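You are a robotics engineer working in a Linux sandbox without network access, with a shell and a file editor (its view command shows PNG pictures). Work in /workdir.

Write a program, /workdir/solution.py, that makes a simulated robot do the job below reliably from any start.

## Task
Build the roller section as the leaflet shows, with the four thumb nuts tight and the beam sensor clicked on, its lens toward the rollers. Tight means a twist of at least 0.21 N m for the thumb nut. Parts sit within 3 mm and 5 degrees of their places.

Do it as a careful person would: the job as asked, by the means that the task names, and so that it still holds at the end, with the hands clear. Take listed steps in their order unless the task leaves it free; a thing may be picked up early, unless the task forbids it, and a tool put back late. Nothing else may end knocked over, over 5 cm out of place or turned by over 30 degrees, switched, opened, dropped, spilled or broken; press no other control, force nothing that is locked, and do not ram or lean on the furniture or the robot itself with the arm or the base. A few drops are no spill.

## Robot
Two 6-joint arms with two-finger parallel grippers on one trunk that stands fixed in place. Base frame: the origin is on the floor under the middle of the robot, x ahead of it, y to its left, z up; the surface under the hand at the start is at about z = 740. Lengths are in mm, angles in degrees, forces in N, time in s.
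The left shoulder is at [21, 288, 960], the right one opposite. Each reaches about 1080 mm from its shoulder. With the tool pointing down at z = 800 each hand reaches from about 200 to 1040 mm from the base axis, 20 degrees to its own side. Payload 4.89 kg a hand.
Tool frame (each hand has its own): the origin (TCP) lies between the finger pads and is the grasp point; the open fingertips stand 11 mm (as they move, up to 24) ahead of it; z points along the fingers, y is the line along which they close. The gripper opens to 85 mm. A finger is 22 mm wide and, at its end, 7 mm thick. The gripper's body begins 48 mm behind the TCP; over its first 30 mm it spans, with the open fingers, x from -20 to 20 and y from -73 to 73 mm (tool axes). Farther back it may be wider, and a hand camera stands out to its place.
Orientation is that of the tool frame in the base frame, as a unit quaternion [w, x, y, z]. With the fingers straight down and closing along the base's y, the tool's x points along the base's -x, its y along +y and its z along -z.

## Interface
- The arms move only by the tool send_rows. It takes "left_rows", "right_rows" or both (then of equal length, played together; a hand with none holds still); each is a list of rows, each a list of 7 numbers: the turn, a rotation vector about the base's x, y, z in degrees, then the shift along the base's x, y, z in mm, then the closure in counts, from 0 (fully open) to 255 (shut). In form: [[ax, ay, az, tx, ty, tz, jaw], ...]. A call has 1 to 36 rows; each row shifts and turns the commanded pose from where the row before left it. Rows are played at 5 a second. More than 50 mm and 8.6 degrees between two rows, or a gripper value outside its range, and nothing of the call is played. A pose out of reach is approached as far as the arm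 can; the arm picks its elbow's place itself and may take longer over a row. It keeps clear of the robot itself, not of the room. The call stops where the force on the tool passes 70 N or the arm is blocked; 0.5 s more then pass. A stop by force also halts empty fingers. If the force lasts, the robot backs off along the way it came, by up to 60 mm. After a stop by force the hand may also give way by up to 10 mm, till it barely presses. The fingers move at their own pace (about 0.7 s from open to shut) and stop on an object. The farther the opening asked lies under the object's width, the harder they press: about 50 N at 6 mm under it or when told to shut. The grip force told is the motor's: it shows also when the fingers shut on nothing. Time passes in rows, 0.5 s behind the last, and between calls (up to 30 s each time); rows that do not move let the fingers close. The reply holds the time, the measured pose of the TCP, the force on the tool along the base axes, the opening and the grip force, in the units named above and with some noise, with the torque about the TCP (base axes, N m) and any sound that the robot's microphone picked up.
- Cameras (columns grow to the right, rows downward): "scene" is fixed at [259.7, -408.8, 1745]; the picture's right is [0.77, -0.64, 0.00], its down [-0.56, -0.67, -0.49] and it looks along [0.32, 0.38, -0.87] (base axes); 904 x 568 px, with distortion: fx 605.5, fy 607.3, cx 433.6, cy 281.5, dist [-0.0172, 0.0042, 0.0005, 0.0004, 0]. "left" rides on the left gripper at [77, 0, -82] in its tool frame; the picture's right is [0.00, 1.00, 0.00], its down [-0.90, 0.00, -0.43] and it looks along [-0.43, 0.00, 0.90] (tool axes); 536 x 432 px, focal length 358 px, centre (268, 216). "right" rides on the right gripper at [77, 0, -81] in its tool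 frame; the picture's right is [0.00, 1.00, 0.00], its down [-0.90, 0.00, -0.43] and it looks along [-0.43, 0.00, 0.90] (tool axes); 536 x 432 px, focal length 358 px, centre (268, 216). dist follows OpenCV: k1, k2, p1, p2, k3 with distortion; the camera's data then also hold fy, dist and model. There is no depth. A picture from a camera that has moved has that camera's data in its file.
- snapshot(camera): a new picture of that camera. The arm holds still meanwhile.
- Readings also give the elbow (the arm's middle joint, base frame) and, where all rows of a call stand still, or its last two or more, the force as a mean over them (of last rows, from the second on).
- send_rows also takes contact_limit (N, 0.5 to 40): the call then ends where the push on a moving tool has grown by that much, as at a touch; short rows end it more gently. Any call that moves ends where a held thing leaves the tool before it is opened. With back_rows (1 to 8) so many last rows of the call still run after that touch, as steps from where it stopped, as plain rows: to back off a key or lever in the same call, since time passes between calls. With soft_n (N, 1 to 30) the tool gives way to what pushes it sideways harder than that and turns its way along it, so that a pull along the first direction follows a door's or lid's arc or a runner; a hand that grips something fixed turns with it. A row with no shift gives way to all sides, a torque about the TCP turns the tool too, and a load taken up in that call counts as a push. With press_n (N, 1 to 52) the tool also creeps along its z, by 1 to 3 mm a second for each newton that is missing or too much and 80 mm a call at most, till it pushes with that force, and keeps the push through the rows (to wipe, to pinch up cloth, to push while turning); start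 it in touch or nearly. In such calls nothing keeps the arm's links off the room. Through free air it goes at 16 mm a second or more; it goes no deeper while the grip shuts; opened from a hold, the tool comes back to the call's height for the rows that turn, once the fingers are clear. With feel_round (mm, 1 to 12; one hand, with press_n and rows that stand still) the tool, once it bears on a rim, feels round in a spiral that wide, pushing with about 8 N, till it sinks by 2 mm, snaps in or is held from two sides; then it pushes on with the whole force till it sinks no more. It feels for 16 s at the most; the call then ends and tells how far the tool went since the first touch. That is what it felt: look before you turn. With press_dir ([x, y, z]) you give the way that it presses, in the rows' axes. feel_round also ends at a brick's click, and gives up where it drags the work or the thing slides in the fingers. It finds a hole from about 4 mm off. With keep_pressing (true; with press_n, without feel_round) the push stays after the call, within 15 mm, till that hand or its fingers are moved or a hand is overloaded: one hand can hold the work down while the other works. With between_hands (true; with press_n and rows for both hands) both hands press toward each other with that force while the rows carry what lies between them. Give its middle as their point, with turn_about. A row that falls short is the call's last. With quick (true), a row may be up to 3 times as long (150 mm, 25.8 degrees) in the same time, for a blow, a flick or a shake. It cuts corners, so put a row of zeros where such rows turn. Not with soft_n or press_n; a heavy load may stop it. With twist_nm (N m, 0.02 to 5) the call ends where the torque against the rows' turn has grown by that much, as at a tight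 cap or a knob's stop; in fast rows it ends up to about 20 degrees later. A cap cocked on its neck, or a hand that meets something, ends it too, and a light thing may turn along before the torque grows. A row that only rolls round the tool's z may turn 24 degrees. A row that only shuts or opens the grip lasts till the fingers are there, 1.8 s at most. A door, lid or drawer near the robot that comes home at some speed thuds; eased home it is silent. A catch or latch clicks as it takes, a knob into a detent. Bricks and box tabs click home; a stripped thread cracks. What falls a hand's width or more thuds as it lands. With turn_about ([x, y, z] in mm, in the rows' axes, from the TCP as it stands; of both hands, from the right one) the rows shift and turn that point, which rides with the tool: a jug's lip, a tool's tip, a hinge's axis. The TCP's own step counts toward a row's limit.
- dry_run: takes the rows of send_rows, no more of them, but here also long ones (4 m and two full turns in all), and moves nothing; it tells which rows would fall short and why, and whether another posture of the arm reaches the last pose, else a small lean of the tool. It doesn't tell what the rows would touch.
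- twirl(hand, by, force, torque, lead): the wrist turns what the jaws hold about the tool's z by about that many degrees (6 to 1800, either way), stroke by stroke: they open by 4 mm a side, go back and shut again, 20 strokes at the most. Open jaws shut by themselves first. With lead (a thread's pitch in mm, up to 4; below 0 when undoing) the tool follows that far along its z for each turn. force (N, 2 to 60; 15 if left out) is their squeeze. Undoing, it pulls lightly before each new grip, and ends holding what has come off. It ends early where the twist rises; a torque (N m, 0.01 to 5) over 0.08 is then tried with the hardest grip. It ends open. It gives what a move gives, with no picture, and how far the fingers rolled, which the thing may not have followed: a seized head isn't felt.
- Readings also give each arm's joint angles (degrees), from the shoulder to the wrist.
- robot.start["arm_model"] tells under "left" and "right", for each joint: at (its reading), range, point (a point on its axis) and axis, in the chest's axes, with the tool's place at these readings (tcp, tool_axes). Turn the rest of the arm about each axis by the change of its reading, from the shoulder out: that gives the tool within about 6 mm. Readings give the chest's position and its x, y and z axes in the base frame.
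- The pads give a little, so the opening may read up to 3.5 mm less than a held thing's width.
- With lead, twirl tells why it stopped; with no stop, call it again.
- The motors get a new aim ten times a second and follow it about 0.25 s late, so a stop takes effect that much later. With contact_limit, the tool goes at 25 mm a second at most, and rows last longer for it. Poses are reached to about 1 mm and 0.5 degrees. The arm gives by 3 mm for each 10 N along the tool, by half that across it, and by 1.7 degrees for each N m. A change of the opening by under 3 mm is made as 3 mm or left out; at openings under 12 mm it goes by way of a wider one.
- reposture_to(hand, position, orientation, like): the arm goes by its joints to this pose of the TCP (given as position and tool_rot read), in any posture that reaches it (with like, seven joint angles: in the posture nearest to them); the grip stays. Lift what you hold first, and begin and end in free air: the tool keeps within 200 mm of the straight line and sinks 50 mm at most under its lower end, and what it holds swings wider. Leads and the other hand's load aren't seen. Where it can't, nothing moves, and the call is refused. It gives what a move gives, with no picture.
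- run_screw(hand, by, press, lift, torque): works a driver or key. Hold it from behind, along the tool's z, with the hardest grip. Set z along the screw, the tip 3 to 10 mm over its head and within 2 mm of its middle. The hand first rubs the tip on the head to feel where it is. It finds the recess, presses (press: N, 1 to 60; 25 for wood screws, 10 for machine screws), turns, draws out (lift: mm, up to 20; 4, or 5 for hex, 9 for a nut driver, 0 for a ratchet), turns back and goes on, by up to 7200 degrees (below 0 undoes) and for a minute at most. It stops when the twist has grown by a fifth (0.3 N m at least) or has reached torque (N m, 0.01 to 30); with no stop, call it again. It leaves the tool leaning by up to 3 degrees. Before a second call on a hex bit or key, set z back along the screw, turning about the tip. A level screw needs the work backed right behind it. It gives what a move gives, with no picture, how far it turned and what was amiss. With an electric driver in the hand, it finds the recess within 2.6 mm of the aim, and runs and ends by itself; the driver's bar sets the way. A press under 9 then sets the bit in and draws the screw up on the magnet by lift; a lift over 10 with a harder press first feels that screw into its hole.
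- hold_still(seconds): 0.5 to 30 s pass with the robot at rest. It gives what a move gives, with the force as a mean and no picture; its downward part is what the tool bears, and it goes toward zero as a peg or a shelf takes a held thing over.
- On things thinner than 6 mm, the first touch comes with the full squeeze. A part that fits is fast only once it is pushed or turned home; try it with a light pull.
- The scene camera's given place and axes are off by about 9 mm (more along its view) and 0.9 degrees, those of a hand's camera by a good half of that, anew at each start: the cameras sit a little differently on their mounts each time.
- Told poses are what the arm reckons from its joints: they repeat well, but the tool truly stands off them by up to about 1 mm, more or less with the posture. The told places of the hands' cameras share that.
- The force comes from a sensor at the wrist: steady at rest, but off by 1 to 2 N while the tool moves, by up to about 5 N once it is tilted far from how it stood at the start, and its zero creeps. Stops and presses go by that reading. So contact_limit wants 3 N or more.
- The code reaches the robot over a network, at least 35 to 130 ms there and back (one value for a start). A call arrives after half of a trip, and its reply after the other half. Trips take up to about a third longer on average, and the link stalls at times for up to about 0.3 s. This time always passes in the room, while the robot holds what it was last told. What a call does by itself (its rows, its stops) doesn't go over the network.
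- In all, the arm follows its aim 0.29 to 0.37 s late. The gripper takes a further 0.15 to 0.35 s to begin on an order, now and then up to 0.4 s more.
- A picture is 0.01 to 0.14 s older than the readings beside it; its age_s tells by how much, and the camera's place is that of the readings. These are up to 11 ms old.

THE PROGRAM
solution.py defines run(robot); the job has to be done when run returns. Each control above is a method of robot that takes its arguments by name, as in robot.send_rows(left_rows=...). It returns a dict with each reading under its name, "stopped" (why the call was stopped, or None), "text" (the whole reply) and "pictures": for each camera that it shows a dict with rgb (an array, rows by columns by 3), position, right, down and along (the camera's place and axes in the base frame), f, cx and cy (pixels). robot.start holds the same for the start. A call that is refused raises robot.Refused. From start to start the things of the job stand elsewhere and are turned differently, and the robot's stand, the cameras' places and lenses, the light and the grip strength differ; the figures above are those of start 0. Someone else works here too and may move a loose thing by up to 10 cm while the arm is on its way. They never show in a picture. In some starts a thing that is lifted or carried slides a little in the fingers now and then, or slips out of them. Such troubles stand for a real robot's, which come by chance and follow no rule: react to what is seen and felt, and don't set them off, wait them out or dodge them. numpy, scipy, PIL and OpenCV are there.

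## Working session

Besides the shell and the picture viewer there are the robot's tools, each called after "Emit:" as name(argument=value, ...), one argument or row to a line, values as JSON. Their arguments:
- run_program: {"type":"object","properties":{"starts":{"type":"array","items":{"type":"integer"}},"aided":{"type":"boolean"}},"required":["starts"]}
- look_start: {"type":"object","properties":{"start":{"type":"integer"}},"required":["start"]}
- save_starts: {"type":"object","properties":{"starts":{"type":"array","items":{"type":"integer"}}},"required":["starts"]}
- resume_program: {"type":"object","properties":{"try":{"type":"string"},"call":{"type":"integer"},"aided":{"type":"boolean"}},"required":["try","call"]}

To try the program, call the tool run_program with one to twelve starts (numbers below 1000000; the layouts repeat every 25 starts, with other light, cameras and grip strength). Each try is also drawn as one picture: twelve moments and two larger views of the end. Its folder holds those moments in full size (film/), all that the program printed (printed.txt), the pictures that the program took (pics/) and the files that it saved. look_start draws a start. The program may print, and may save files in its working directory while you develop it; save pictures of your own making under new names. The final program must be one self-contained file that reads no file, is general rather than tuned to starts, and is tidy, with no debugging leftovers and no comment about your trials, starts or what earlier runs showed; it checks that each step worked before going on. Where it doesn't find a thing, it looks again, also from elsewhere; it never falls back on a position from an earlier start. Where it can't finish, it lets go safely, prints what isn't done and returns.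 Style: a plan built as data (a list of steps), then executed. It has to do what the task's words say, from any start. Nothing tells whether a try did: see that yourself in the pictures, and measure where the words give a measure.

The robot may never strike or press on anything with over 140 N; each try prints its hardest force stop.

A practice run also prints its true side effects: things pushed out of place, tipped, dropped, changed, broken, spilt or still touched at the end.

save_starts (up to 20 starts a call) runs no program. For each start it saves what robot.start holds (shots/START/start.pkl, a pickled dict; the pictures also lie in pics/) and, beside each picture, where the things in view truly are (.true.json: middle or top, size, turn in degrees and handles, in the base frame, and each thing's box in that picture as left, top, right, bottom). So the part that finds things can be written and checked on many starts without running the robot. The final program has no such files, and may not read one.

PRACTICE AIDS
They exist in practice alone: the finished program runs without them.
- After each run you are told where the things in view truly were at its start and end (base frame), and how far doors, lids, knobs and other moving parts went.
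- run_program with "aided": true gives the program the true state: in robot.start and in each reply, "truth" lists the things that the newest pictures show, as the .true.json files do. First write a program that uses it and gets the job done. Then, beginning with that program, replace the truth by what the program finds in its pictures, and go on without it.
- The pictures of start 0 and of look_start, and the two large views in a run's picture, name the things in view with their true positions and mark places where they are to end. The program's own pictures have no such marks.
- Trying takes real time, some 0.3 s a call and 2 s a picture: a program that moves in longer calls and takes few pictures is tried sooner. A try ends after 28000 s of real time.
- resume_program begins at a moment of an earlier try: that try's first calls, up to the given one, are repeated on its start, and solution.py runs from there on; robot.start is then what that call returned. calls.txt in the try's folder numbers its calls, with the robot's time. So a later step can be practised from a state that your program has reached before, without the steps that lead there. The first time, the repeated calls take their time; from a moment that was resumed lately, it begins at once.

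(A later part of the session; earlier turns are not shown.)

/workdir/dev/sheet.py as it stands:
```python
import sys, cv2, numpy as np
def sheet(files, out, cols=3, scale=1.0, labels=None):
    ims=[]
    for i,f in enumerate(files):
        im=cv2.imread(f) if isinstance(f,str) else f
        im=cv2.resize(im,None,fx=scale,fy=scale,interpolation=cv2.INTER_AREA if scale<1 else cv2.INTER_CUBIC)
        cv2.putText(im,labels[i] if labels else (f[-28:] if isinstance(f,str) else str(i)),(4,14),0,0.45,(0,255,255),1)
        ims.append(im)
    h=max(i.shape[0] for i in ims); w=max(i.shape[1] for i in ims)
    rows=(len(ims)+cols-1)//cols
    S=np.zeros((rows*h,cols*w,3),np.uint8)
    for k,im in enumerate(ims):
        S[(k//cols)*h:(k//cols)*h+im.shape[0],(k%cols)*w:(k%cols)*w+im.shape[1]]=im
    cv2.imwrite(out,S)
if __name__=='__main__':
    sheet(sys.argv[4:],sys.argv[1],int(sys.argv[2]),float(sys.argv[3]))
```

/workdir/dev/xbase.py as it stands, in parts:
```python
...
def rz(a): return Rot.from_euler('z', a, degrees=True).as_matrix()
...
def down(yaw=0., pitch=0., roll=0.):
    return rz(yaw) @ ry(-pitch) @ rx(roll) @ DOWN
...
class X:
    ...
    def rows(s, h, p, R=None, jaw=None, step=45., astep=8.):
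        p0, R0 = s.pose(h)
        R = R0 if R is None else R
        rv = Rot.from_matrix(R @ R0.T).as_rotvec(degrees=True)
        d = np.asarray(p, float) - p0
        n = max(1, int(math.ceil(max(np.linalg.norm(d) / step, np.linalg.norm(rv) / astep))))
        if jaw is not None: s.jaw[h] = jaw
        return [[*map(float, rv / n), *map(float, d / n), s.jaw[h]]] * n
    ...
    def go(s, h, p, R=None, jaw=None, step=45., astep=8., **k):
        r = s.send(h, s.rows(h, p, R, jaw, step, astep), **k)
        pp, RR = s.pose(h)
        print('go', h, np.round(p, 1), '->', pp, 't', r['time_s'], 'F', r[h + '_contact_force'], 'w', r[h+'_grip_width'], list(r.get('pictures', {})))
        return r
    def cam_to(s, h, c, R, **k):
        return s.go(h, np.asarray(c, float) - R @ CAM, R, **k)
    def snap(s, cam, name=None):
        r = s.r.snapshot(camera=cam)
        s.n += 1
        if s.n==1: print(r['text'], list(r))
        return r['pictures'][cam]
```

Emit:
run_program(
  starts=[0],
  aided=true,
)

```text
start 0: the program ran to its end; ended at 20 s after 22 calls; force stops 0; side effects: none; picture: runs/003_start0/film.png
truly, at the start (base frame, mm): roller frame middle [794.0, 9.0, 787.0], turned -87.0 degrees; lane roller middle [789.0, 322.0, 764.0], turned -95.0 degrees; lane roller middle [845.0, 317.0, 764.0], turned -95.0 degrees; lane roller middle [945.0, 363.0, 755.0], turned 53.0 degrees; lane roller middle [557.0, 217.0, 752.0], turned 92.0 degrees; lane roller middle [772.0, -299.0, 764.0], turned -89.0 degrees; brake roller middle [892.0, -289.0, 757.0], turned 3.0 degrees; lane roller middle [745.0, -436.0, 752.0], turned 5.0 degrees; lane roller middle [716.0, -300.0, 764.0], turned -89.0 degrees; keeper bar middle [648.0,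 180.0, 744.0], turned -84.0 degrees; guide rail middle [510.0, 299.0, 754.0], turned -90.0 degrees; keeper bar middle [629.0, -179.0, 744.0], turned 96.0 degrees; guide rail middle [574.0, -138.0, 754.0], turned -92.0 degrees; end stop middle [967.0, -123.0, 768.0], turned -11.0 degrees; thumb nut middle [570.0, 439.0, 748.0], turned -86.0 degrees; thumb nut middle [531.0, -243.0, 748.0], turned 178.0 degrees
truly, at the end (base frame, mm): roller frame middle [794.0, 9.0, 787.0], turned -87.0 degrees; lane roller middle [789.0, 322.0, 764.0], turned -95.0 degrees; lane roller middle [845.0, 317.0, 764.0], turned -95.0 degrees; lane roller middle [945.0, 363.0, 755.0], turned 53.0 degrees; lane roller middle [557.0, 217.0, 752.0], turned 92.0 degrees; lane roller middle [772.0, -299.0, 764.0], turned -89.0 degrees; brake roller middle [892.0, -289.0, 757.0], turned 3.0 degrees; lane roller middle [745.0, -436.0, 752.0], turned 5.0 degrees; lane roller middle [716.0, -300.0, 764.0], turned -89.0 degrees; keeper bar middle [648.0, 180.0, 744.0], turned -84.0 degrees; guide rail middle [510.0, 299.0, 754.0], turned -90.0 degrees; keeper bar middle [629.0, -179.0, 744.0], turned 96.0 degrees; guide rail middle [574.0, -138.0, 754.0], turned -92.0 degrees; end stop middle [967.0, -123.0, 768.0], turned -11.0 degrees; thumb nut middle [570.0, 439.0, 748.0], turned -86.0 degrees; thumb nut middle [531.0, -243.0, 748.0], turned 178.0 degrees
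go right [ 560 -520 1100] -> [ 560.  -519.4 1100. ] t 1.6 F [0.1, 0.1, 0.4] w 85.3 []
time_s: 1.6
left_position: [543.1, 139.3, 1055.5]
left_tool_rot: [0.0, 0.0, 1.0, 0.0]
left_contact_force: [-0.3, 0.1, 0.1]
left_ft_torque: [-0.01, -0.04, 0.01]
left_grip_width: 85.3
left_grip_force: 0.0
left_joint angles: [16.3, 8.0, 0.0, 94.3, 102.3, 90.0, 16.3]
left_elbow: [114.9, 397.1, 1381.1]
right_position: [560.0, -519.4, 1100.0]
right_tool_rot: [0.002, -0.001, 1.0, 0.001]
right_contact_force: [0.1, 0.1, 0.4]
right_ft_torque: [0.0, 0.02, 0.0]
right_grip_width: 85.3
right_grip_force: 0.0
right_joint angles: [-26.6, 0.2, 0.0, 96.1, 96.4, 89.8, -26.6]
right_elbow: [65.1, -414.7, 1384.9]
right joints allow a turn about the tool's z of: [200.0, -140.0]
chest position: [-0.4, -0.3, 960.0]
chest axes: [[1.0, -0.0001, 0.0001], [0.0001, 1.0, 0.0001], [-0.0001, -0.0001, 1.0]]
go left [ 850.1    0.  1107. ] -> [8.4960e+02 5.0000e-01 1.1064e+03] t 4.0 F [0.1, 1.2, 0.7] w 85.3 []
taken ['stopped', 'text', 'taken', 'truth', 'pictures']
go left [1010.1  110.  1037. ] -> [1009.8  109.8 1036.8] t 5.9 F [0.0, 0.7, 0.8] w 85.3 []
go left [1010.1  -90.  1037. ] -> [1009.7   75.  1036.7] t 7.2 F [0.0, 1.8, 1.2] w 85.3 []
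go left [1027.7 -100.   927.5] -> [1008.4   67.5 1030.4] t 8.3 F [0.6, 1.0, 1.2] w 85.3 []
go left [1007.7  110.   927.5] -> [1007.8  110.3  927.8] t 9.8 F [-0.1, 0.7, 1.0] w 85.3 []
go left [ 837.  100. 1068.] -> [ 837.6   99.6 1068.1] t 11.7 F [0.4, 0.2, -0.1] w 85.3 []
go left [ 829.1    9.  1073.1] -> [ 835.8   94.6 1067.3] t 13.0 F [-0.3, 0.4, -0.2] w 85.3 []
go left [829.1 130.  893.1] -> [ 831.5  106.4 1012. ] t 14.3 F [0.1, -0.1, -0.2] w 85.3 []
go left [ 829.1 -120.   893.1] -> [ 829.6   97.3 1006.8] t 15.5 F [0.2, -0.3, 0.0] w 85.3 []
go left [777. 130. 878.] -> [776.4 130.5 878.6] t 17.5 F [0.1, 0.1, 0.7] w 85.3 []
go left [ 777. -120.  878.] -> [ 777.3 -120.4  877.4] t 19.6 F [0.0, 0.0, 0.2] w 85.3 []
```

```bash
cd /workdir; ls runs/003_start0 runs/003_start0/pics; cat runs/003_start0/calls.txt | head -30; python3 - <<'E'
import pickle
for s in (0,7,16):
    d=pickle.load(open(f'shots/{s}/start.pkl','rb'))
    for h in ('left','right'):
        m=d['arm_model'][h]; print(s,h,m['at'],m['point'],m['tcp'])
E
```

```text
runs/003_start0:
calls.txt
film
film.png
pics
printed.txt
solution.py

runs/003_start0/pics:
000_left.json
000_left.png
000_right.json
000_right.png
000_scene.json
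000_scene.png
003_left.json
003_left.png
006_left.json
006_left.png
008_left.json
008_left.png
010_left.json
010_left.png
012_left.json
012_left.png
016_left.json
016_left.png
018_left.json
018_left.png
020_left.json
020_left.png
023_left.json
023_left.png
025_left.json
025_left.png
1 1.6 s send_rows
2 4.0 s send_rows
3 4.1 s snapshot
4 5.9 s send_rows
5 6.0 s snapshot
6 7.2 s send_rows
7 7.3 s snapshot
8 8.3 s send_rows
9 8.4 s snapshot
10 9.8 s send_rows
11 9.9 s snapshot
12 11.7 s send_rows
13 13.0 s send_rows
14 13.1 s snapshot
15 14.3 s send_rows
16 14.5 s snapshot
17 15.5 s send_rows
18 15.6 s snapshot
19 17.5 s send_rows
20 17.6 s snapshot
21 19.6 s send_rows
22 19.7 s snapshot
0 left [16.26, 8.0, 0.0, 94.3, 102.34, 90.03, 16.31] [[60.0, 420.0, 0.0], [21.4, 287.5, 0.0], [21.4, 287.5, 0.0], [114.8, 396.7, 420.9], [482.5, 289.4, 337.3], [446.9, 167.5, 337.3], [543.0, 139.5, 237.4]] [543.1, 139.6, 95.3]
0 right [-12.96, 12.34, 0.0, 90.6, 102.97, 89.96, -13.03] [[60.0, -420.0, 0.0], [91.0, -285.5, 0.0], [91.0, -285.5, 0.0], [150.1, -433.6, 415.2], [522.4, -519.2, 327.4], [550.9, -395.5, 327.4], [648.4, -417.9, 227.4]] [648.5, -417.8, 85.4]
7 left [12.13, 4.94, 0.0, 102.73, 107.68, 90.06, 12.09] [[60.0, 420.0, 0.0], [31.0, 285.1, 0.0], [31.0, 285.1, 0.0], [94.3, 405.5, 423.4], [459.5, 327.0, 304.4], [432.8, 202.8, 304.4], [530.6, 181.9, 204.4]] [530.6, 182.0, 62.4]
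7 right [1.64, 6.73, 0.0, 101.26, 107.99, 90.0, 1.64] [[60.0, -420.0, 0.0], [56.1, -282.1, 0.0], [56.1, -282.1, 0.0], [109.6, -411.6, 422.1], [482.3, -400.9, 301.0], [478.7, -274.0, 301.0], [578.6, -271.1, 201.0]] [578.6, -271.1, 58.9]
16 left [11.72, 3.12, 0.0, 98.95, 102.1, 89.99, 11.72] [[60.0, 420.0, 0.0], [32.0, 284.9, 0.0], [32.0, 284.9, 0.0], [81.2, 408.4, 424.4], [456.6, 330.6, 342.4], [430.8, 206.2, 342.4], [528.7, 185.9, 242.5]] [528.8, 185.8, 100.4]
16 right [3.63, -5.7, 0.0, 103.16, 97.52, 90.01, 3.6] [[60.0, -420.0, 0.0], [51.3, -282.3, 0.0], [51.3, -282.3, 0.0], [17.5, -415.7, 422.9], [405.4, -391.1, 372.0], [397.3, -264.4, 372.0], [497.2, -258.0, 272.1]] [497.4, -258.0, 130.1]
```

View /workdir/runs/003_start0/film.png

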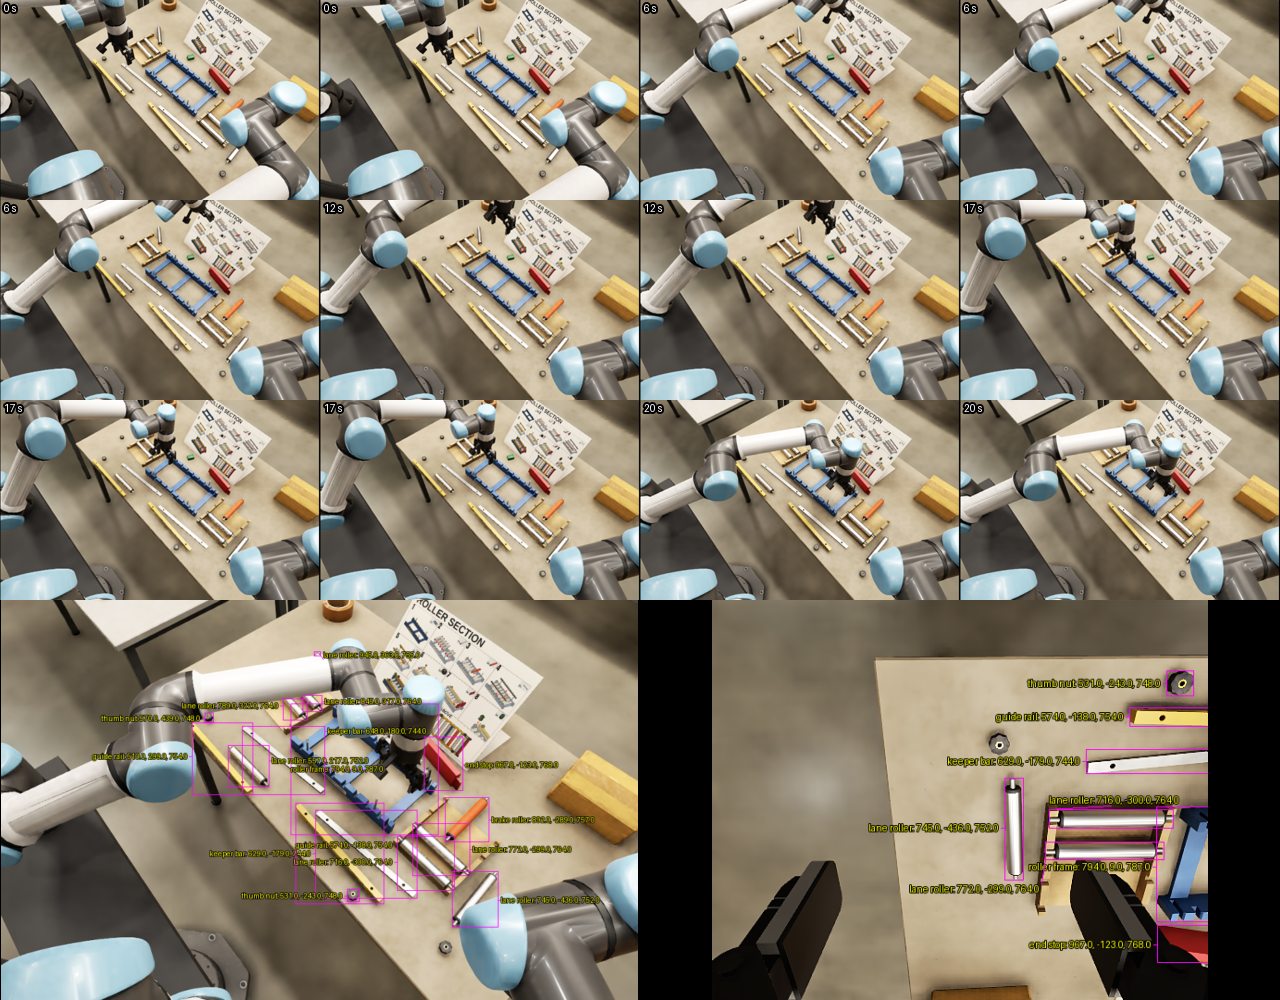

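```bash
cd /workdir; python3 - <<'E'
import cv2,sys
sys.path.insert(0,'dev')
from sheet import sheet
ims=[cv2.imread(f'runs/003_start0/pics/{n}_left.png')[::-1,::-1].copy() for n in ('003','006','008','012')]
sheet(ims,'view/a.png',2,1.8)
ims=[cv2.imread(f'runs/003_start0/pics/{n}_left.png')[::-1,::-1].copy() for n in ('016','020','023','025')]
sheet(ims,'view/b.png',2,1.8)
E
```

```text
(no output)
```

View /workdir/view/a.png

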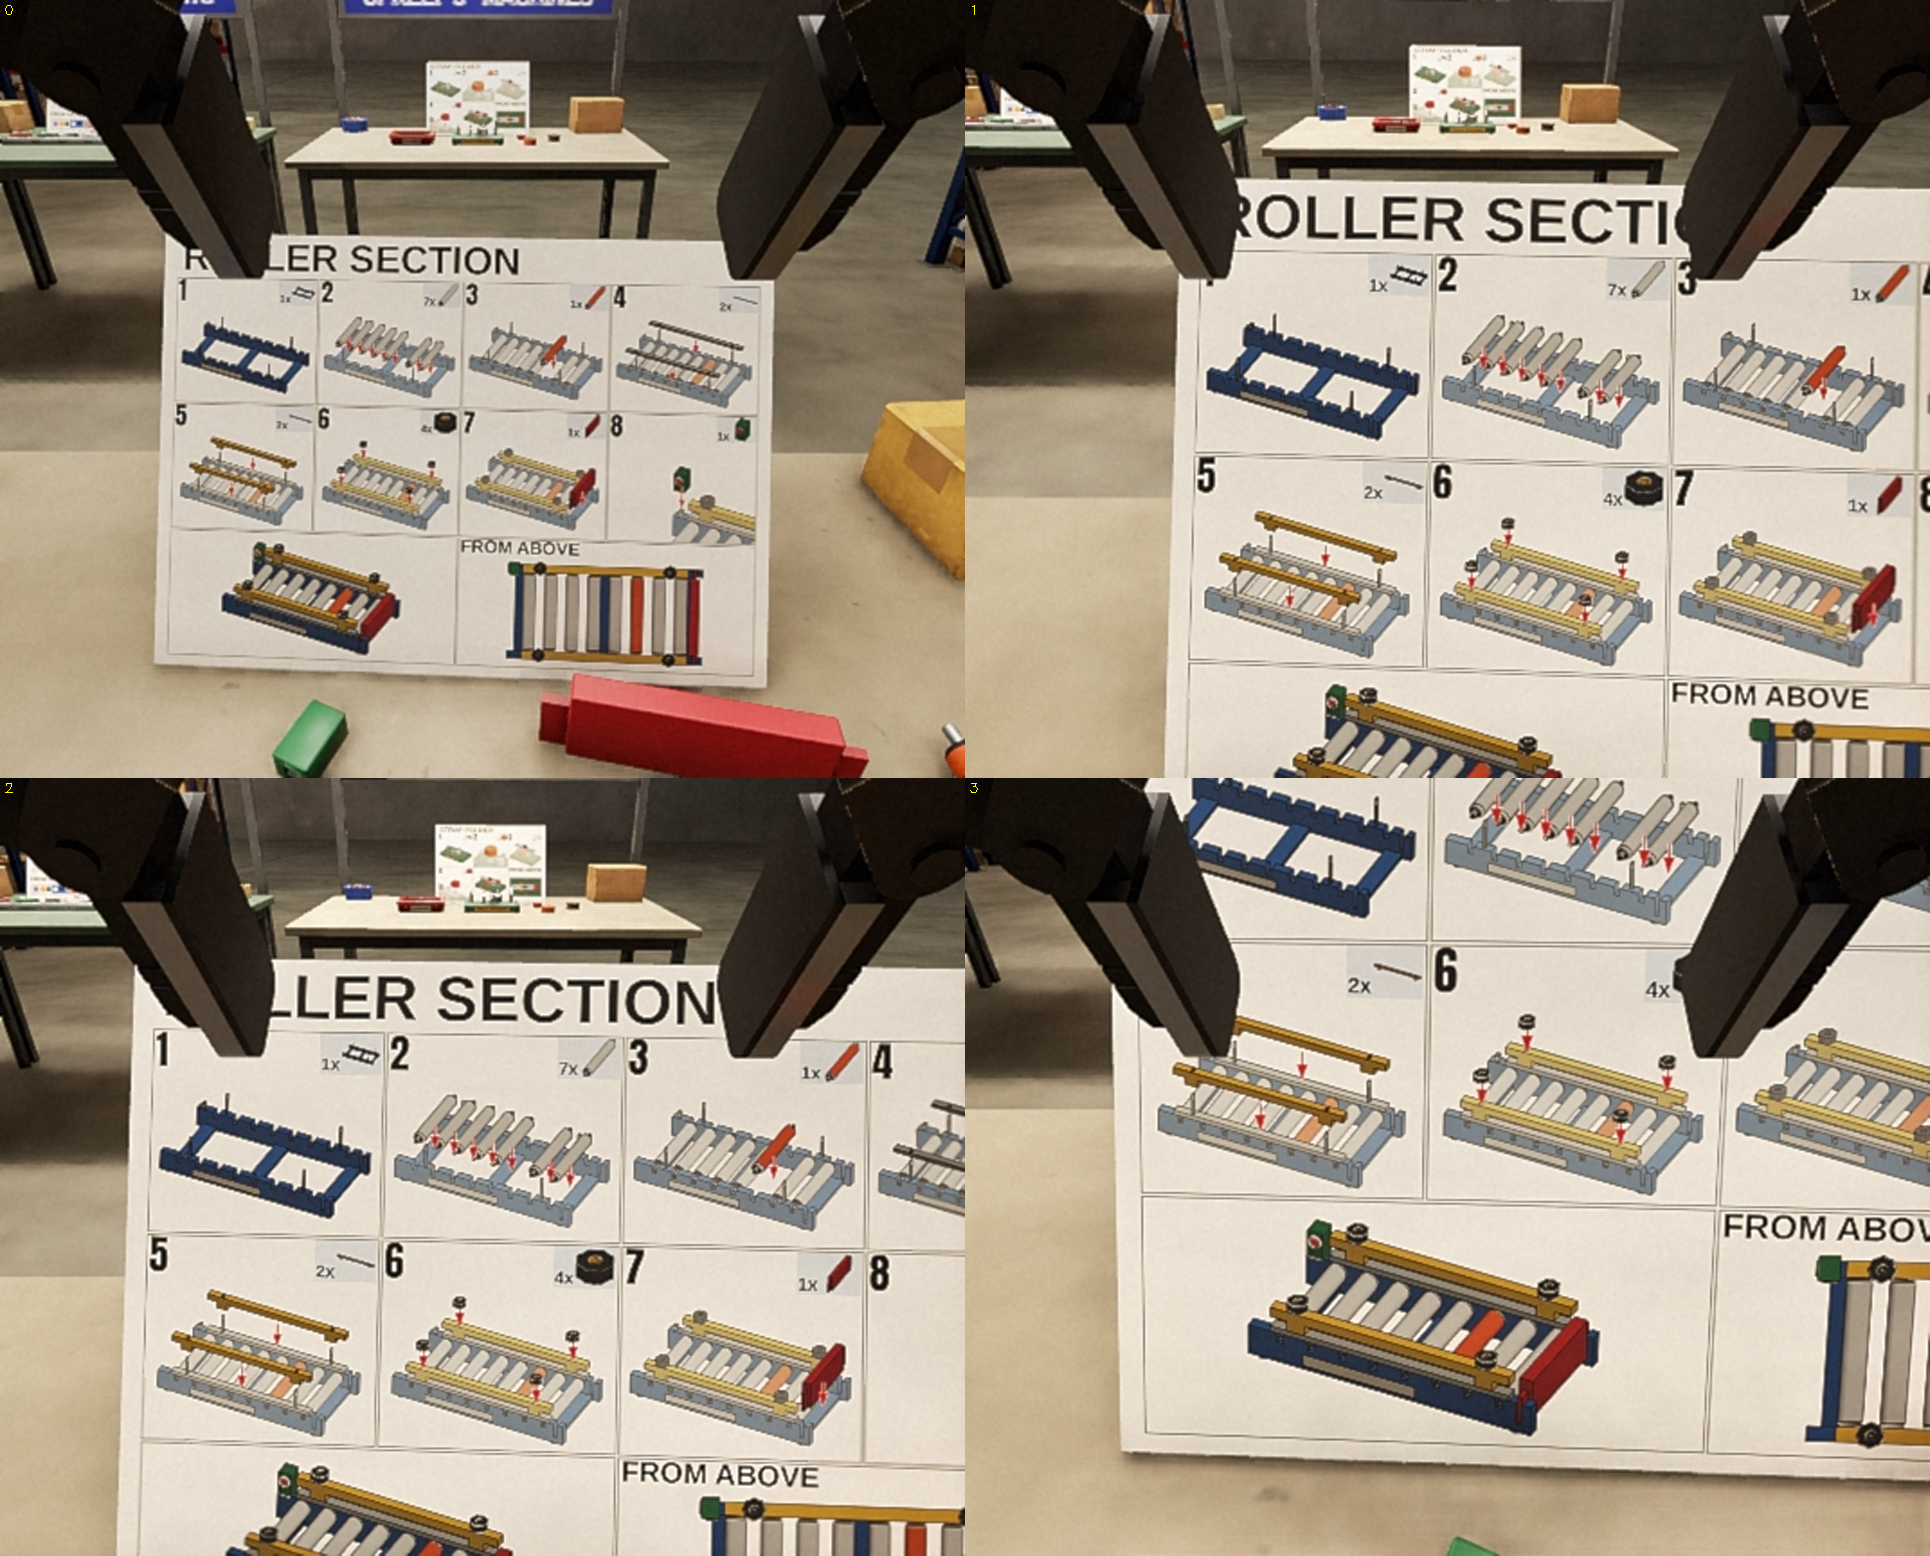

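View /workdir/view/b.png

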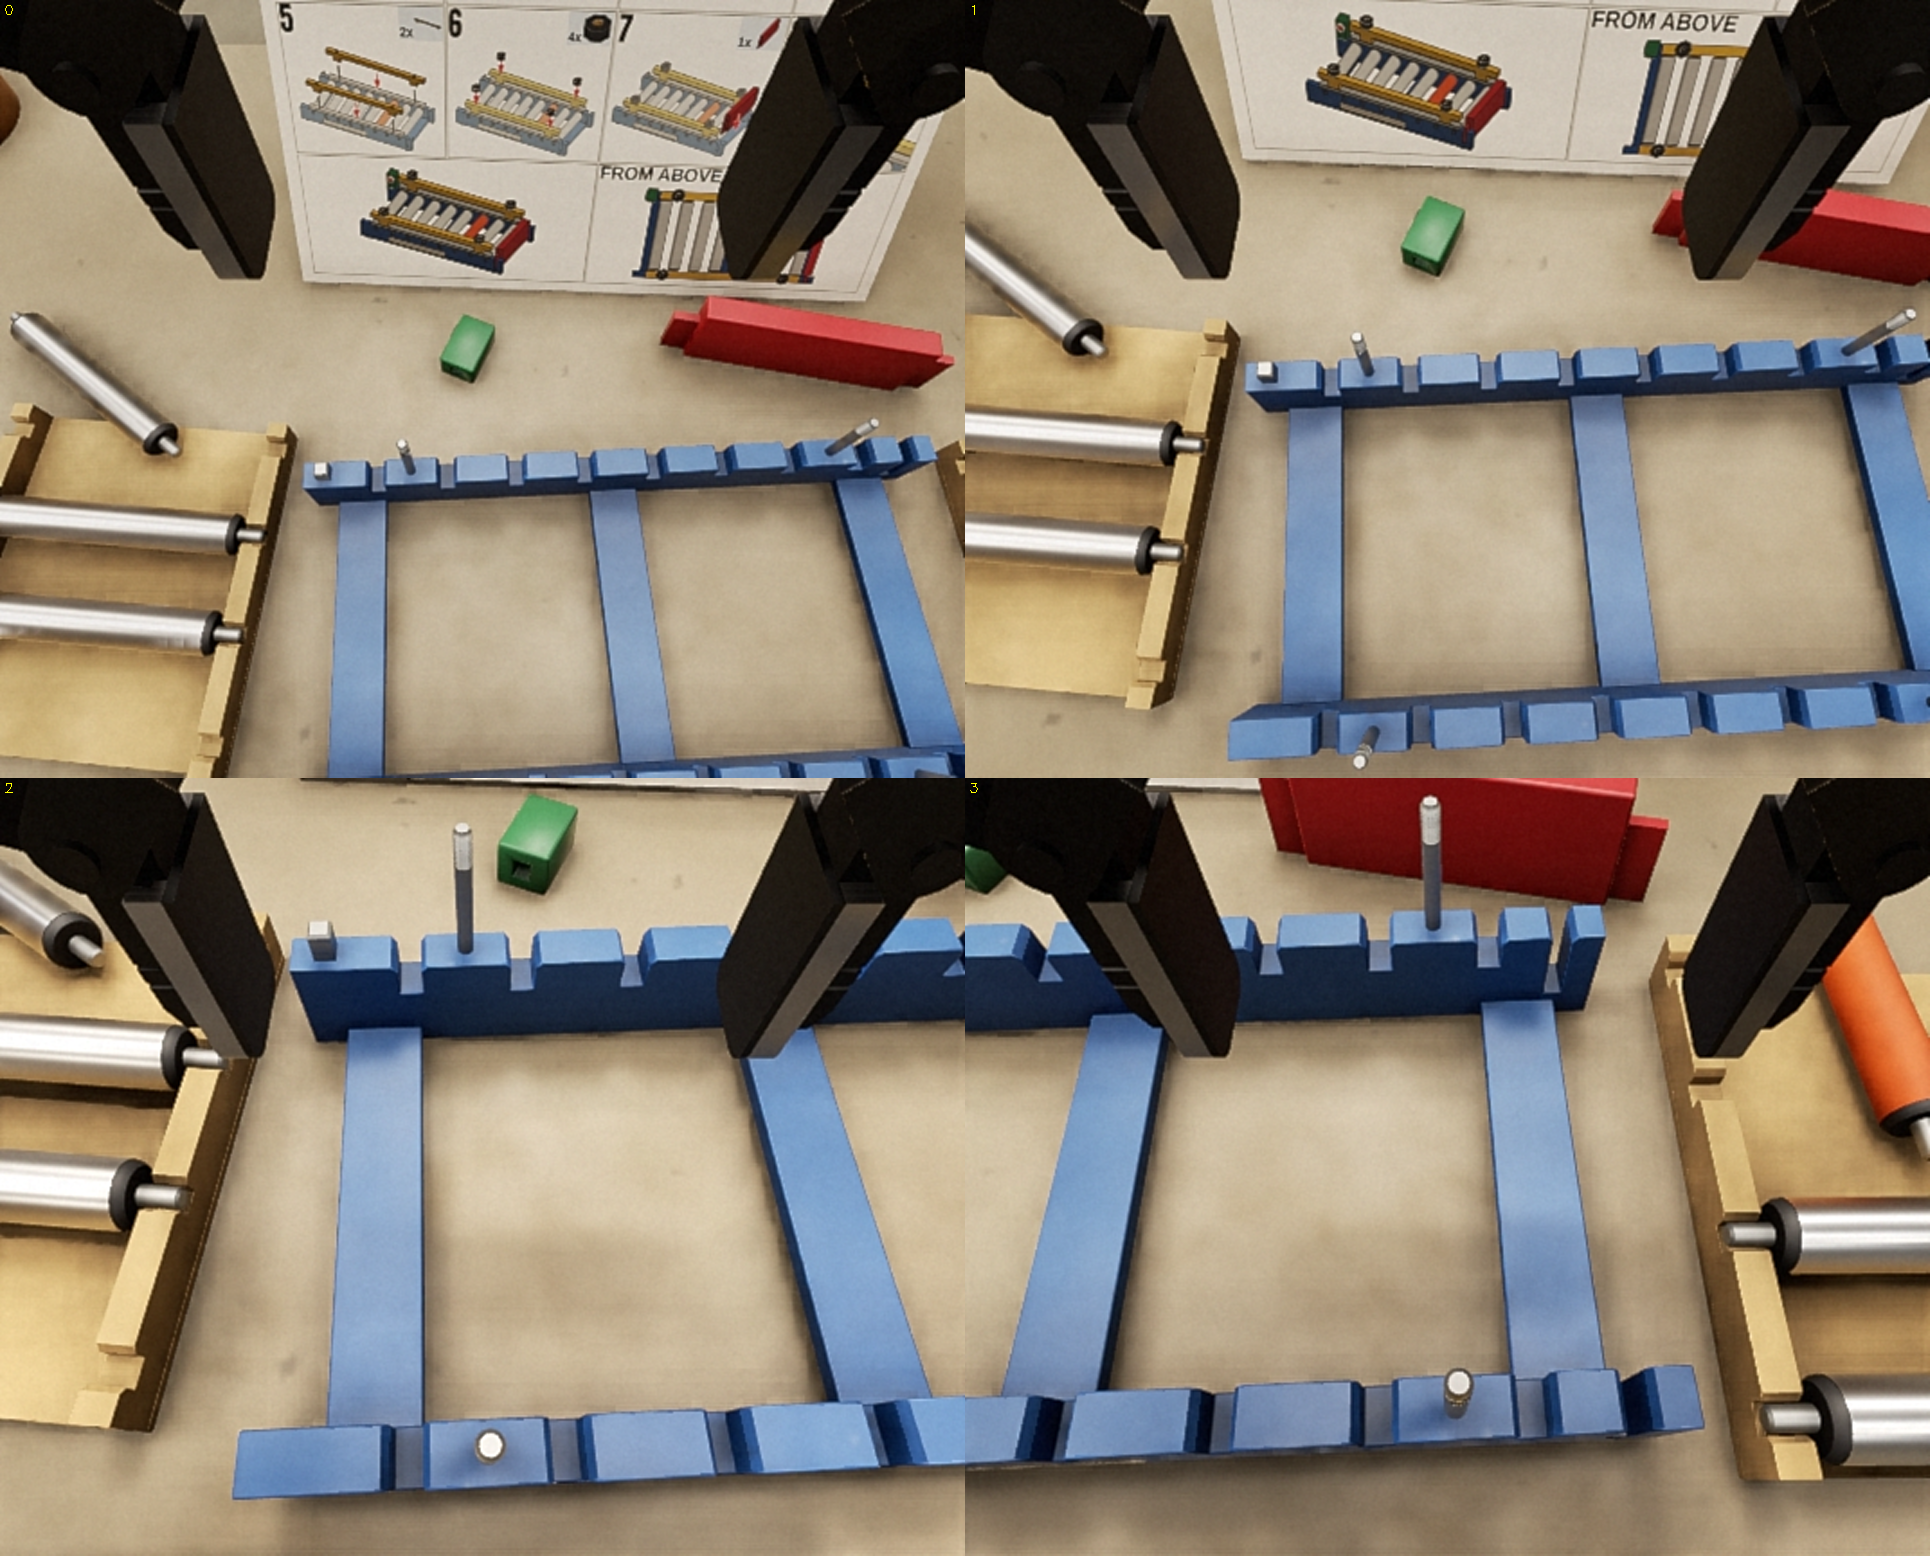

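```bash
cd /workdir; cat > dev/kin.py <<'E'
import numpy as np, math
from xbase import *
BASE={'left':np.array([60.,420,960]),'right':np.array([60.,-420,960])}
def stretch(h,p,R):
    a=R[:,2]; W=np.asarray(p,float)-242*a-BASE[h]
    r=math.hypot(W[0],W[1]); side=-134 if h=='left' else 134
    th=math.atan2(W[1],W[0])-math.asin(side/r)
    e=np.array([math.cos(th),math.sin(th),0]); n=np.array([-e[1],e[0],0])
    w=np.cross(a,n); w/=np.linalg.norm(w)
    P=W-100*w
    return math.hypot(P@e,P[2])
if __name__=='__main__':
    for p,pt in [([1009.7,75,1036.7],35),([1008.4,67.5,1030.4],30),([837.6,99.6,1068.1],0),([543.2,139.5,1055.4],0)]:
        print(stretch('left',p,down(0,pt)))
E
cd dev; python3 kin.py; python3 - <<'E'
import json,numpy as np
from kin import *
for s in range(20):
    t=json.load(open(f'../shots/{s}/pics/000_scene.true.json'))['things']
    fr=[x for x in t if x['name']=='roller frame'][0]
    c=np.array(fr['centre']); R=rz(fr['yaw'])
    out=[]
    for u,v in [(-130,82),(130,82),(0,82),(-180,82)]:
        p=c+R@[u,v,0]; p[2]=835
        out.append((round(stretch('left',p,down())),round(stretch('right',p,down()))))
    print(s,fr['centre'][:2],fr['yaw'],out)
    print('    ',[(x['name'][:2]+x['name'].split()[1][:2],[int(a) for a in np.r_[(R.T@(np.array(x['centre'])-c))[:2],x['centre'][2]]],int((x['yaw']-fr['yaw']+180)%360-180),x['tilt']) for x in t[1:]])
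E
```

```text
818.0380991318729
834.6861928636995
809.8618933583151
556.3844358882316
0 [794.0, 9.0] -87.0 [(754, 884), (881, 775), (810, 822), (736, 912)]
     [('laro', [-312, 11, 764], -8, 0), ('laro', [-304, 67, 764], -8, 0), ('laro', [-345, 169, 755], 140, 4), ('laro', [-220, -225, 752], 179, 0), ('laro', [306, -38, 764], -2, 0), ('brro', [302, 82, 757], 90, 0), ('laro', [441, -72, 752], 92, 0), ('laro', [304, -94, 764], -2, 0), ('keba', [-178, -136, 744], 3, 0), ('gura', [-304, -268, 754], -3, 0), ('keba', [179, -174, 744], -177, 0), ('gura', [135, -227, 754], -5, 0), ('enst', [140, 165, 768], 76, 0), ('thnu', [-441, -201, 748], 1, 0), ('thnu', [237, -275, 748], -95, 0)]
1 [712.0, -35.0] -87.0 [(693, 792), (840, 683), (760, 729), (672, 820)]
     [('laro', [-345, 15, 764], -6, 0), ('laro', [-338, 70, 764], -6, 0), ('laro', [-364, 202, 752], -172, 0), ('laro', [-351, -40, 764], -6, 0), ('laro', [308, -31, 764], -3, 0), ('brro', [311, 24, 764], -3, 0), ('laro', [306, 182, 752], 32, 0), ('laro', [461, -104, 752], 60, 0), ('keba', [-226, -128, 744], -2, 0), ('gura', [-179, -175, 754], -5, 0), ('keba', [116, -148, 744], -5, 0), ('gura', [89, -230, 754], -4, 0), ('enst', [34, 215, 768], -91, 0), ('thnu', [-456, -125, 748], 171, 0), ('thnu', [-395, -195, 748], -38, 0)]
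2 [765.0, 85.0] -90.0 [(712, 910), (813, 770), (754, 834), (701, 942)]
     [('laro', [-346, 152, 752], -170, 0), ('laro', [-446, -53, 752], -100, 0), ('laro', [-310, 90, 764], 2, 0), ('laro', [-19, -126, 759], 3, 5), ('laro', [309, 45, 764], -4, 0), ('brro', [313, 101, 764], -4, 0), ('laro', [315, 245, 752], -26, 74), ('laro', [305, -10, 764], -4, 0), ('keba', [-197, -136, 744], 1, 0), ('gura', [-185, -204, 754], -170, 0), ('keba', [259, -142, 744], -1, 0), ('gura', [151, -230, 754], 171, 0), ('enst', [8, 211, 768], -95, 0), ('thnu', [-473, -207, 748], 107, 0), ('thnu', [-386, -190, 748], 27, 0)]
3 [763.0, 58.0] -88.0 [(712, 890), (827, 763), (762, 819), (698, 920)]
     [('laro', [-310, -12, 764], 5, 0), ('laro', [-315, 43, 764], 5, 0), ('laro', [-319, 208, 752], 155, 0), ('laro', [-480, 8, 752], 68, 0), ('laro', [378, -23, 757], 77, 0), ('brro', [210, 206, 752], 168, 0), ('laro', [340, 120, 764], 0, 0), ('laro', [191, -222, 752], -2, 53), ('keba', [-244, -138, 744], -5, 0), ('gura', [-203, -186, 754], -2, 0), ('keba', [158, -137, 744], -2, 0), ('gura', [64, -238, 754], -3, 0), ('enst', [-53, 169, 768], -85, 0), ('thnu', [-353, -225, 748], -155, 0), ('thnu', [-510, -141, 748], -77, 0)]
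4 [749.0, -91.0] -97.0 [(777, 804), (895, 677), (829, 732), (762, 834)]
     [('laro', [-308, -97, 764], 9, 0), ('laro', [-435, -209, 752], -81, 0), ('laro', [-349, 107, 752], 42, 0), ('laro', [-300, -152, 764], 9, 0), ('laro', [333, -15, 764], 8, 0), ('brro', [325, 39, 764], 8, 0), ('laro', [305, 164, 755], -95, 2), ('laro', [214, -176, 760], -169, 0), ('keba', [-146, -207, 744], 9, 0), ('gura', [-174, -289, 754], 8, 0), ('keba', [227, -166, 744], 13, 0), ('gura', [200, -248, 754], -166, 0), ('enst', [146, 204, 768], -98, 0), ('thnu', [-491, -177, 748], -174, 0), ('thnu', [-346, -258, 748], 15, 0)]
5 [788.0, 68.0] -88.0 [(733, 916), (844, 789), (781, 846), (720, 945)]
     [('laro', [-336, 82, 764], -8, 0), ('laro', [-328, 138, 764], -8, 0), ('laro', [-384, 265, 755], 96, 2), ('laro', [-329, -195, 752], -180, 158), ('laro', [347, -36, 764], -5, 0), ('brro', [429, -173, 752], -11, 0), ('laro', [357, 75, 764], -5, 0), ('laro', [148, -218, 752], -4, 158), ('keba', [-175, -150, 744], -3, 0), ('gura', [-228, -224, 754], -2, 0), ('keba', [164, -166, 744], 2, 0), ('gura', [133, -237, 754], -4, 0), ('enst', [295, 138, 768], 92, 0), ('thnu', [-479, -152, 748], -131, 0), ('thnu', [-487, -30, 748], 166, 0)]
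6 [791.0, 38.0] -84.0 [(734, 895), (866, 791), (793, 836), (716, 922)]
     [('laro', [-309, -11, 764], -6, 0), ('laro', [-304, 44, 764], -6, 0), ('laro', [-323, 161, 752], 164, 0), ('laro', [-455, -36, 752], -95, 0), ('laro', [443, -214, 752], 73, 0), ('brro', [327, -78, 764], 174, 0), ('laro', [338, 32, 764], -6, 0), ('laro', [286, -177, 760], 167, 45), ('keba', [-75, -253, 744], -4, 0), ('gura', [-201, -180, 754], -10, 0), ('keba', [238, -177, 744], -5, 0), ('gura', [181, -242, 754], -7, 0), ('enst', [21, 169, 768], 87, 0), ('thnu', [-408, -147, 748], -57, 0), ('thnu', [-520, -111, 748], 158, 0)]
7 [864.0, 21.0] -85.0 [(811, 947), (936, 851), (867, 891), (794, 971)]
     [('laro', [-310, 12, 764], -7, 0), ('laro', [-324, 218, 752], -8, 0), ('laro', [-297, 123, 764], -7, 0), ('laro', [-316, -43, 764], -7, 0), ('laro', [327, -2, 764], 0, 0), ('brro', [326, 52, 764], 0, 0), ('laro', [364, 190, 752], 48, 0), ('laro', [247, -204, 752], -3, 0), ('keba', [-212, -131, 744], -5, 0), ('gura', [-244, -162, 754], -6, 0), ('keba', [163, -148, 744], -5, 0), ('gura', [174, -247, 754], 173, 0), ('enst', [68, 179, 768], -65, 0), ('thnu', [-483, 96, 748], -23, 0), ('thnu', [-489, -82, 748], -151, 0)]
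8 [776.0, 39.0] -91.0 [(738, 891), (845, 759), (783, 818), (725, 922)]
     [('laro', [-305, -34, 764], 1, 0), ('laro', [-306, 21, 764], 1, 0), ('laro', [-319, 152, 755], 97, 2), ('laro', [-452, -46, 752], 89, 0), ('laro', [328, -15, 764], 1, 0), ('brro', [327, 40, 764], 1, 0), ('laro', [300, 209, 752], -169, 0), ('laro', [118, -115, 752], 7, 135), ('keba', [-156, -150, 744], 179, 0), ('gura', [-147, -200, 754], 1, 0), ('keba', [242, -151, 744], 0, 0), ('gura', [197, -202, 754], 1, 0), ('enst', [80, 144, 768], 89, 0), ('thnu', [-372, -166, 748], 111, 0), ('thnu', [-125, -244, 748], -102, 0)]
9 [765.0, 34.0] -91.0 [(729, 880), (839, 747), (776, 806), (715, 911)]
     [('laro', [-312, 189, 752], 23, 0), ('laro', [-311, 32, 764], 1, 0), ('laro', [-314, -62, 757], -150, 0), ('laro', [-446, -10, 752], -76, 0), ('laro', [329, -12, 764], 1, 0), ('brro', [328, 43, 764], 1, 0), ('laro', [327, 99, 764], 1, 0), ('laro', [330, -68, 764], 1, 0), ('keba', [-193, -138, 744], 1, 0), ('gura', [-160, -220, 754], 5, 0), ('keba', [181, -141, 744], -1, 0), ('gura', [197, -212, 754], 7, 0), ('enst', [237, 200, 768], 74, 0), ('thnu', [-453, -176, 748], -121, 0), ('thnu', [-401, -230, 748], 122, 0)]
10 [725.0, -25.0] -90.0 [(709, 812), (841, 691), (768, 744), (691, 841)]
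     [('laro', [-321, -31, 764], 2, 0), ('laro', [-323, 24, 764], 2, 0), ('laro', [-352, 142, 755], -87, 2), ('laro', [-319, -87, 764], 2, 0), ('laro', [173, -105, 752], 0, 112), ('brro', [308, 33, 764], -1, 0), ('laro', [290, 163, 755], 60, 2), ('laro', [307, -78, 764], -1, 0), ('keba', [-177, -148, 744], -3, 0), ('gura', [-188, -226, 754], -7, 0), ('keba', [202, -134, 744], 4, 0), ('gura', [157, -214, 754], 12, 0), ('enst', [73, 150, 768], 92, 0), ('thnu', [-481, 79, 748], 147, 0), ('thnu', [-425, -154, 748], 81, 0)]
11 [852.0, -38.0] -86.0 [(822, 906), (956, 818), (883, 855), (802, 930)]
     [('laro', [-338, 150, 752], 5, 0), ('laro', [-315, 26, 764], -7, 0), ('laro', [-309, 81, 764], -7, 0), ('laro', [-342, -115, 752], 174, 0), ('laro', [372, 111, 752], 158, 0), ('brro', [441, -85, 752], 93, 0), ('laro', [352, -99, 757], 92, 0), ('laro', [158, -196, 760], 174, 0), ('keba', [-224, -171, 744], -4, 0), ('gura', [-203, -220, 754], -9, 0), ('keba', [138, -189, 744], -1, 0), ('gura', [173, -279, 754], -5, 0), ('enst', [52, 171, 768], -90, 0), ('thnu', [-424, -192, 748], 152, 0), ('thnu', [-526, -153, 748], 27, 0)]
12 [725.0, 25.0] -90.0 [(691, 841), (812, 709), (744, 768), (676, 873)]
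     [('laro', [-268, -131, 759], 105, 1), ('laro', [-320, 28, 764], 0, 0), ('laro', [-375, 165, 755], 94, 2), ('laro', [-121, 170, 752], 177, 0), ('laro', [320, -28, 764], 0, 0), ('brro', [457, -34, 752], 104, 0), ('laro', [395, 141, 752], 9, 0), ('laro', [209, -114, 752], 2, 126), ('keba', [-194, -193, 744], -6, 0), ('gura', [-151, -257, 754], -177, 0), ('keba', [156, -156, 744], 2, 0), ('gura', [165, -204, 754], 4, 0), ('enst', [79, 155, 768], 93, 0), ('thnu', [-517, -102, 748], -16, 0), ('thnu', [-385, -236, 748], -82, 0)]
13 [714.0, 12.0] -95.0 [(698, 829), (805, 681), (743, 748), (686, 863)]
     [('laro', [-317, -39, 764], 10, 0), ('laro', [-327, 15, 764], 10, 0), ('laro', [-337, 70, 764], 10, 0), ('laro', [-307, -95, 764], 10, 0), ('laro', [297, 72, 764], 5, 0), ('brro', [292, 128, 764], 5, 0), ('laro', [277, 265, 752], 60, 0), ('laro', [269, -211, 752], -175, 0), ('keba', [-177, -159, 744], 6, 0), ('gura', [-227, -222, 754], 179, 0), ('keba', [190, -119, 744], 5, 0), ('gura', [238, -163, 754], 6, 0), ('enst', [-67, 170, 768], 102, 0), ('thnu', [-497, -278, 748], -58, 0), ('thnu', [-472, -169, 748], 75, 0)]
14 [780.0, 22.0] -94.0 [(754, 887), (854, 749), (796, 811), (743, 920)]
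     [('laro', [-317, -69, 764], 5, 0), ('laro', [-322, -13, 764], 5, 0), ('laro', [-327, 42, 764], 5, 0), ('laro', [-385, 120, 752], -157, 0), ('laro', [313, -20, 764], 6, 0), ('brro', [307, 35, 764], 6, 0), ('laro', [452, -39, 752], 91, 0), ('laro', [200, -179, 752], 5, 135), ('keba', [-205, -187, 744], 5, 0), ('gura', [-167, -222, 754], 4, 0), ('keba', [191, -142, 744], 8, 0), ('gura', [191, -203, 754], 5, 0), ('enst', [209, 176, 768], 82, 0), ('thnu', [-238, -274, 748], 127, 0), ('thnu', [-488, -142, 748], -23, 0)]
15 [840.0, 31.0] -96.0 [(814, 944), (897, 803), (847, 867), (806, 976)]
     [('laro', [-331, -99, 764], 6, 0), ('laro', [-96, 160, 752], 1, 0), ('laro', [-337, 119, 752], 41, 0), ('laro', [-325, -154, 764], 6, 0), ('laro', [310, -76, 759], 112, 2), ('brro', [325, 177, 752], -15, 0), ('laro', [317, 102, 764], 6, 0), ('laro', [149, -175, 753], 15, 102), ('keba', [-163, -198, 744], 5, 0), ('gura', [-186, -248, 754], 6, 0), ('keba', [221, -127, 744], 5, 0), ('gura', [200, -222, 754], 7, 0), ('enst', [101, 146, 768], 96, 0), ('thnu', [-141, -289, 748], -62, 0), ('thnu', [-443, -211, 748], 115, 0)]
16 [880.0, 79.0] -89.0 [(822, 997), (918, 876), (862, 930), (811, 1026)]
     [('laro', [-372, -9, 764], -11, 0), ('laro', [-362, 46, 764], -11, 0), ('laro', [-292, 169, 755], 61, 2), ('laro', [-298, -132, 752], -8, 0), ('laro', [323, -38, 764], -1, 0), ('brro', [360, 150, 752], 157, 0), ('laro', [325, 73, 764], -1, 0), ('laro', [301, -149, 760], 18, 0), ('keba', [-87, -177, 744], 179, 0), ('gura', [-234, -218, 754], 3, 0), ('keba', [214, -142, 744], -4, 0), ('gura', [180, -213, 754], -1, 0), ('enst', [59, 166, 768], -119, 0), ('thnu', [-507, -225, 748], 155, 0), ('thnu', [-448, -150, 748], 41, 0)]
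17 [774.0, 41.0] -90.0 [(733, 890), (843, 761), (780, 818), (719, 921)]
     [('laro', [-227, -141, 760], -167, 0), ('laro', [-341, 47, 764], 1, 0), ('laro', [-364, 137, 755], -24, 6), ('laro', [-338, -64, 764], 1, 0), ('laro', [264, -194, 752], -172, 135), ('brro', [329, 124, 764], -2, 0), ('laro', [326, 271, 752], 130, 0), ('laro', [486, -253, 752], 1, 0), ('keba', [-186, -142, 744], -2, 0), ('gura', [-151, -232, 754], 5, 0), ('keba', [182, -141, 744], 3, 0), ('gura', [184, -224, 754], 2, 0), ('enst', [118, 201, 768], 95, 0), ('thnu', [-402, -233, 748], 95, 0), ('thnu', [-389, -181, 748], -68, 0)]
18 [830.0, -27.0] -90.0 [(808, 898), (928, 790), (861, 837), (791, 925)]
     [('laro', [-206, -140, 752], 4, 0), ('laro', [-322, 23, 764], 0, 0), ('laro', [-322, 79, 764], 0, 0), ('laro', [-468, -137, 752], 76, 0), ('laro', [305, -54, 764], 1, 0), ('brro', [304, 1, 764], 1, 0), ('laro', [62, 130, 752], 4, 0), ('laro', [356, -139, 756], 159, 7), ('keba', [-155, -258, 744], -177, 0), ('gura', [-244, -189, 754], -1, 0), ('keba', [194, -158, 744], 1, 0), ('gura', [177, -210, 754], 0, 0), ('enst', [340, 175, 768], -79, 0), ('thnu', [-374, -243, 748], 57, 0), ('thnu', [-452, -12, 748], -85, 0)]
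19 [822.0, 132.0] -90.0 [(757, 984), (840, 842), (790, 907), (749, 1016)]
     [('laro', [-369, 133, 752], 175, 0), ('laro', [-460, -156, 752], -2, 0), ('laro', [-313, 87, 764], 0, 0), ('laro', [-178, -113, 752], 177, 135), ('laro', [345, -19, 764], -18, 0), ('brro', [362, 34, 764], -18, 0), ('laro', [384, 129, 755], -48, 5), ('laro', [327, -72, 764], -18, 0), ('keba', [-158, -156, 744], -1, 0), ('gura', [-160, -228, 754], 3, 0), ('keba', [186, -142, 744], 0, 0), ('gura', [209, -176, 754], -179, 0), ('enst', [51, 164, 768], 106, 0), ('thnu', [-383, -204, 748], -94, 0), ('thnu', [-446, -33, 748], 161, 0)]
```

```bash
cd /workdir; cat > dev/x2.py <<'E'

def run(robot):
    x = X(robot)
    fr = [t for t in robot.start['truth'] if t['name'] == 'roller frame'][0]
    fx, fy = fr['centre'][:2]
    def both(pl, pr, Rl, Rr):
        a = x.rows('left', pl, Rl); b = x.rows('right', pr, Rr)
        n = max(len(a), len(b))
        a = [[v * len(a) / n for v in a[0][:6]] + [0]] * n
        b = [[v * len(b) / n for v in b[0][:6]] + [0]] * n
        z = [[0] * 7]
        x.last = robot.send_rows(left_rows=a + z, right_rows=b + z)
        print(x.last['left_position'], x.last['right_position'], x.last['stopped'])
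        x.snap('left'); x.snap('right')
    both([fx - 220, fy + 330, 1100], [fx - 220, fy - 330, 1100], down(), down())
    both([fx - 50, fy + 300, 1030], [fx - 50, fy - 300, 1030], down(), down())
    x.go('right', [500, -450, 1100], down())
    x.go('left', [fx - 200, fy, 1090], down()); x.snap('left')
    x.cam_to('left', [fx - 30, fy + 20, 1040], down(0, 30)); x.snap('left')
    x.go('left', [fx + 40, fy + 190, 930], down()); x.snap('left')
E
cat dev/xbase.py dev/x2.py > solution.py
```

```text
(no output)
```

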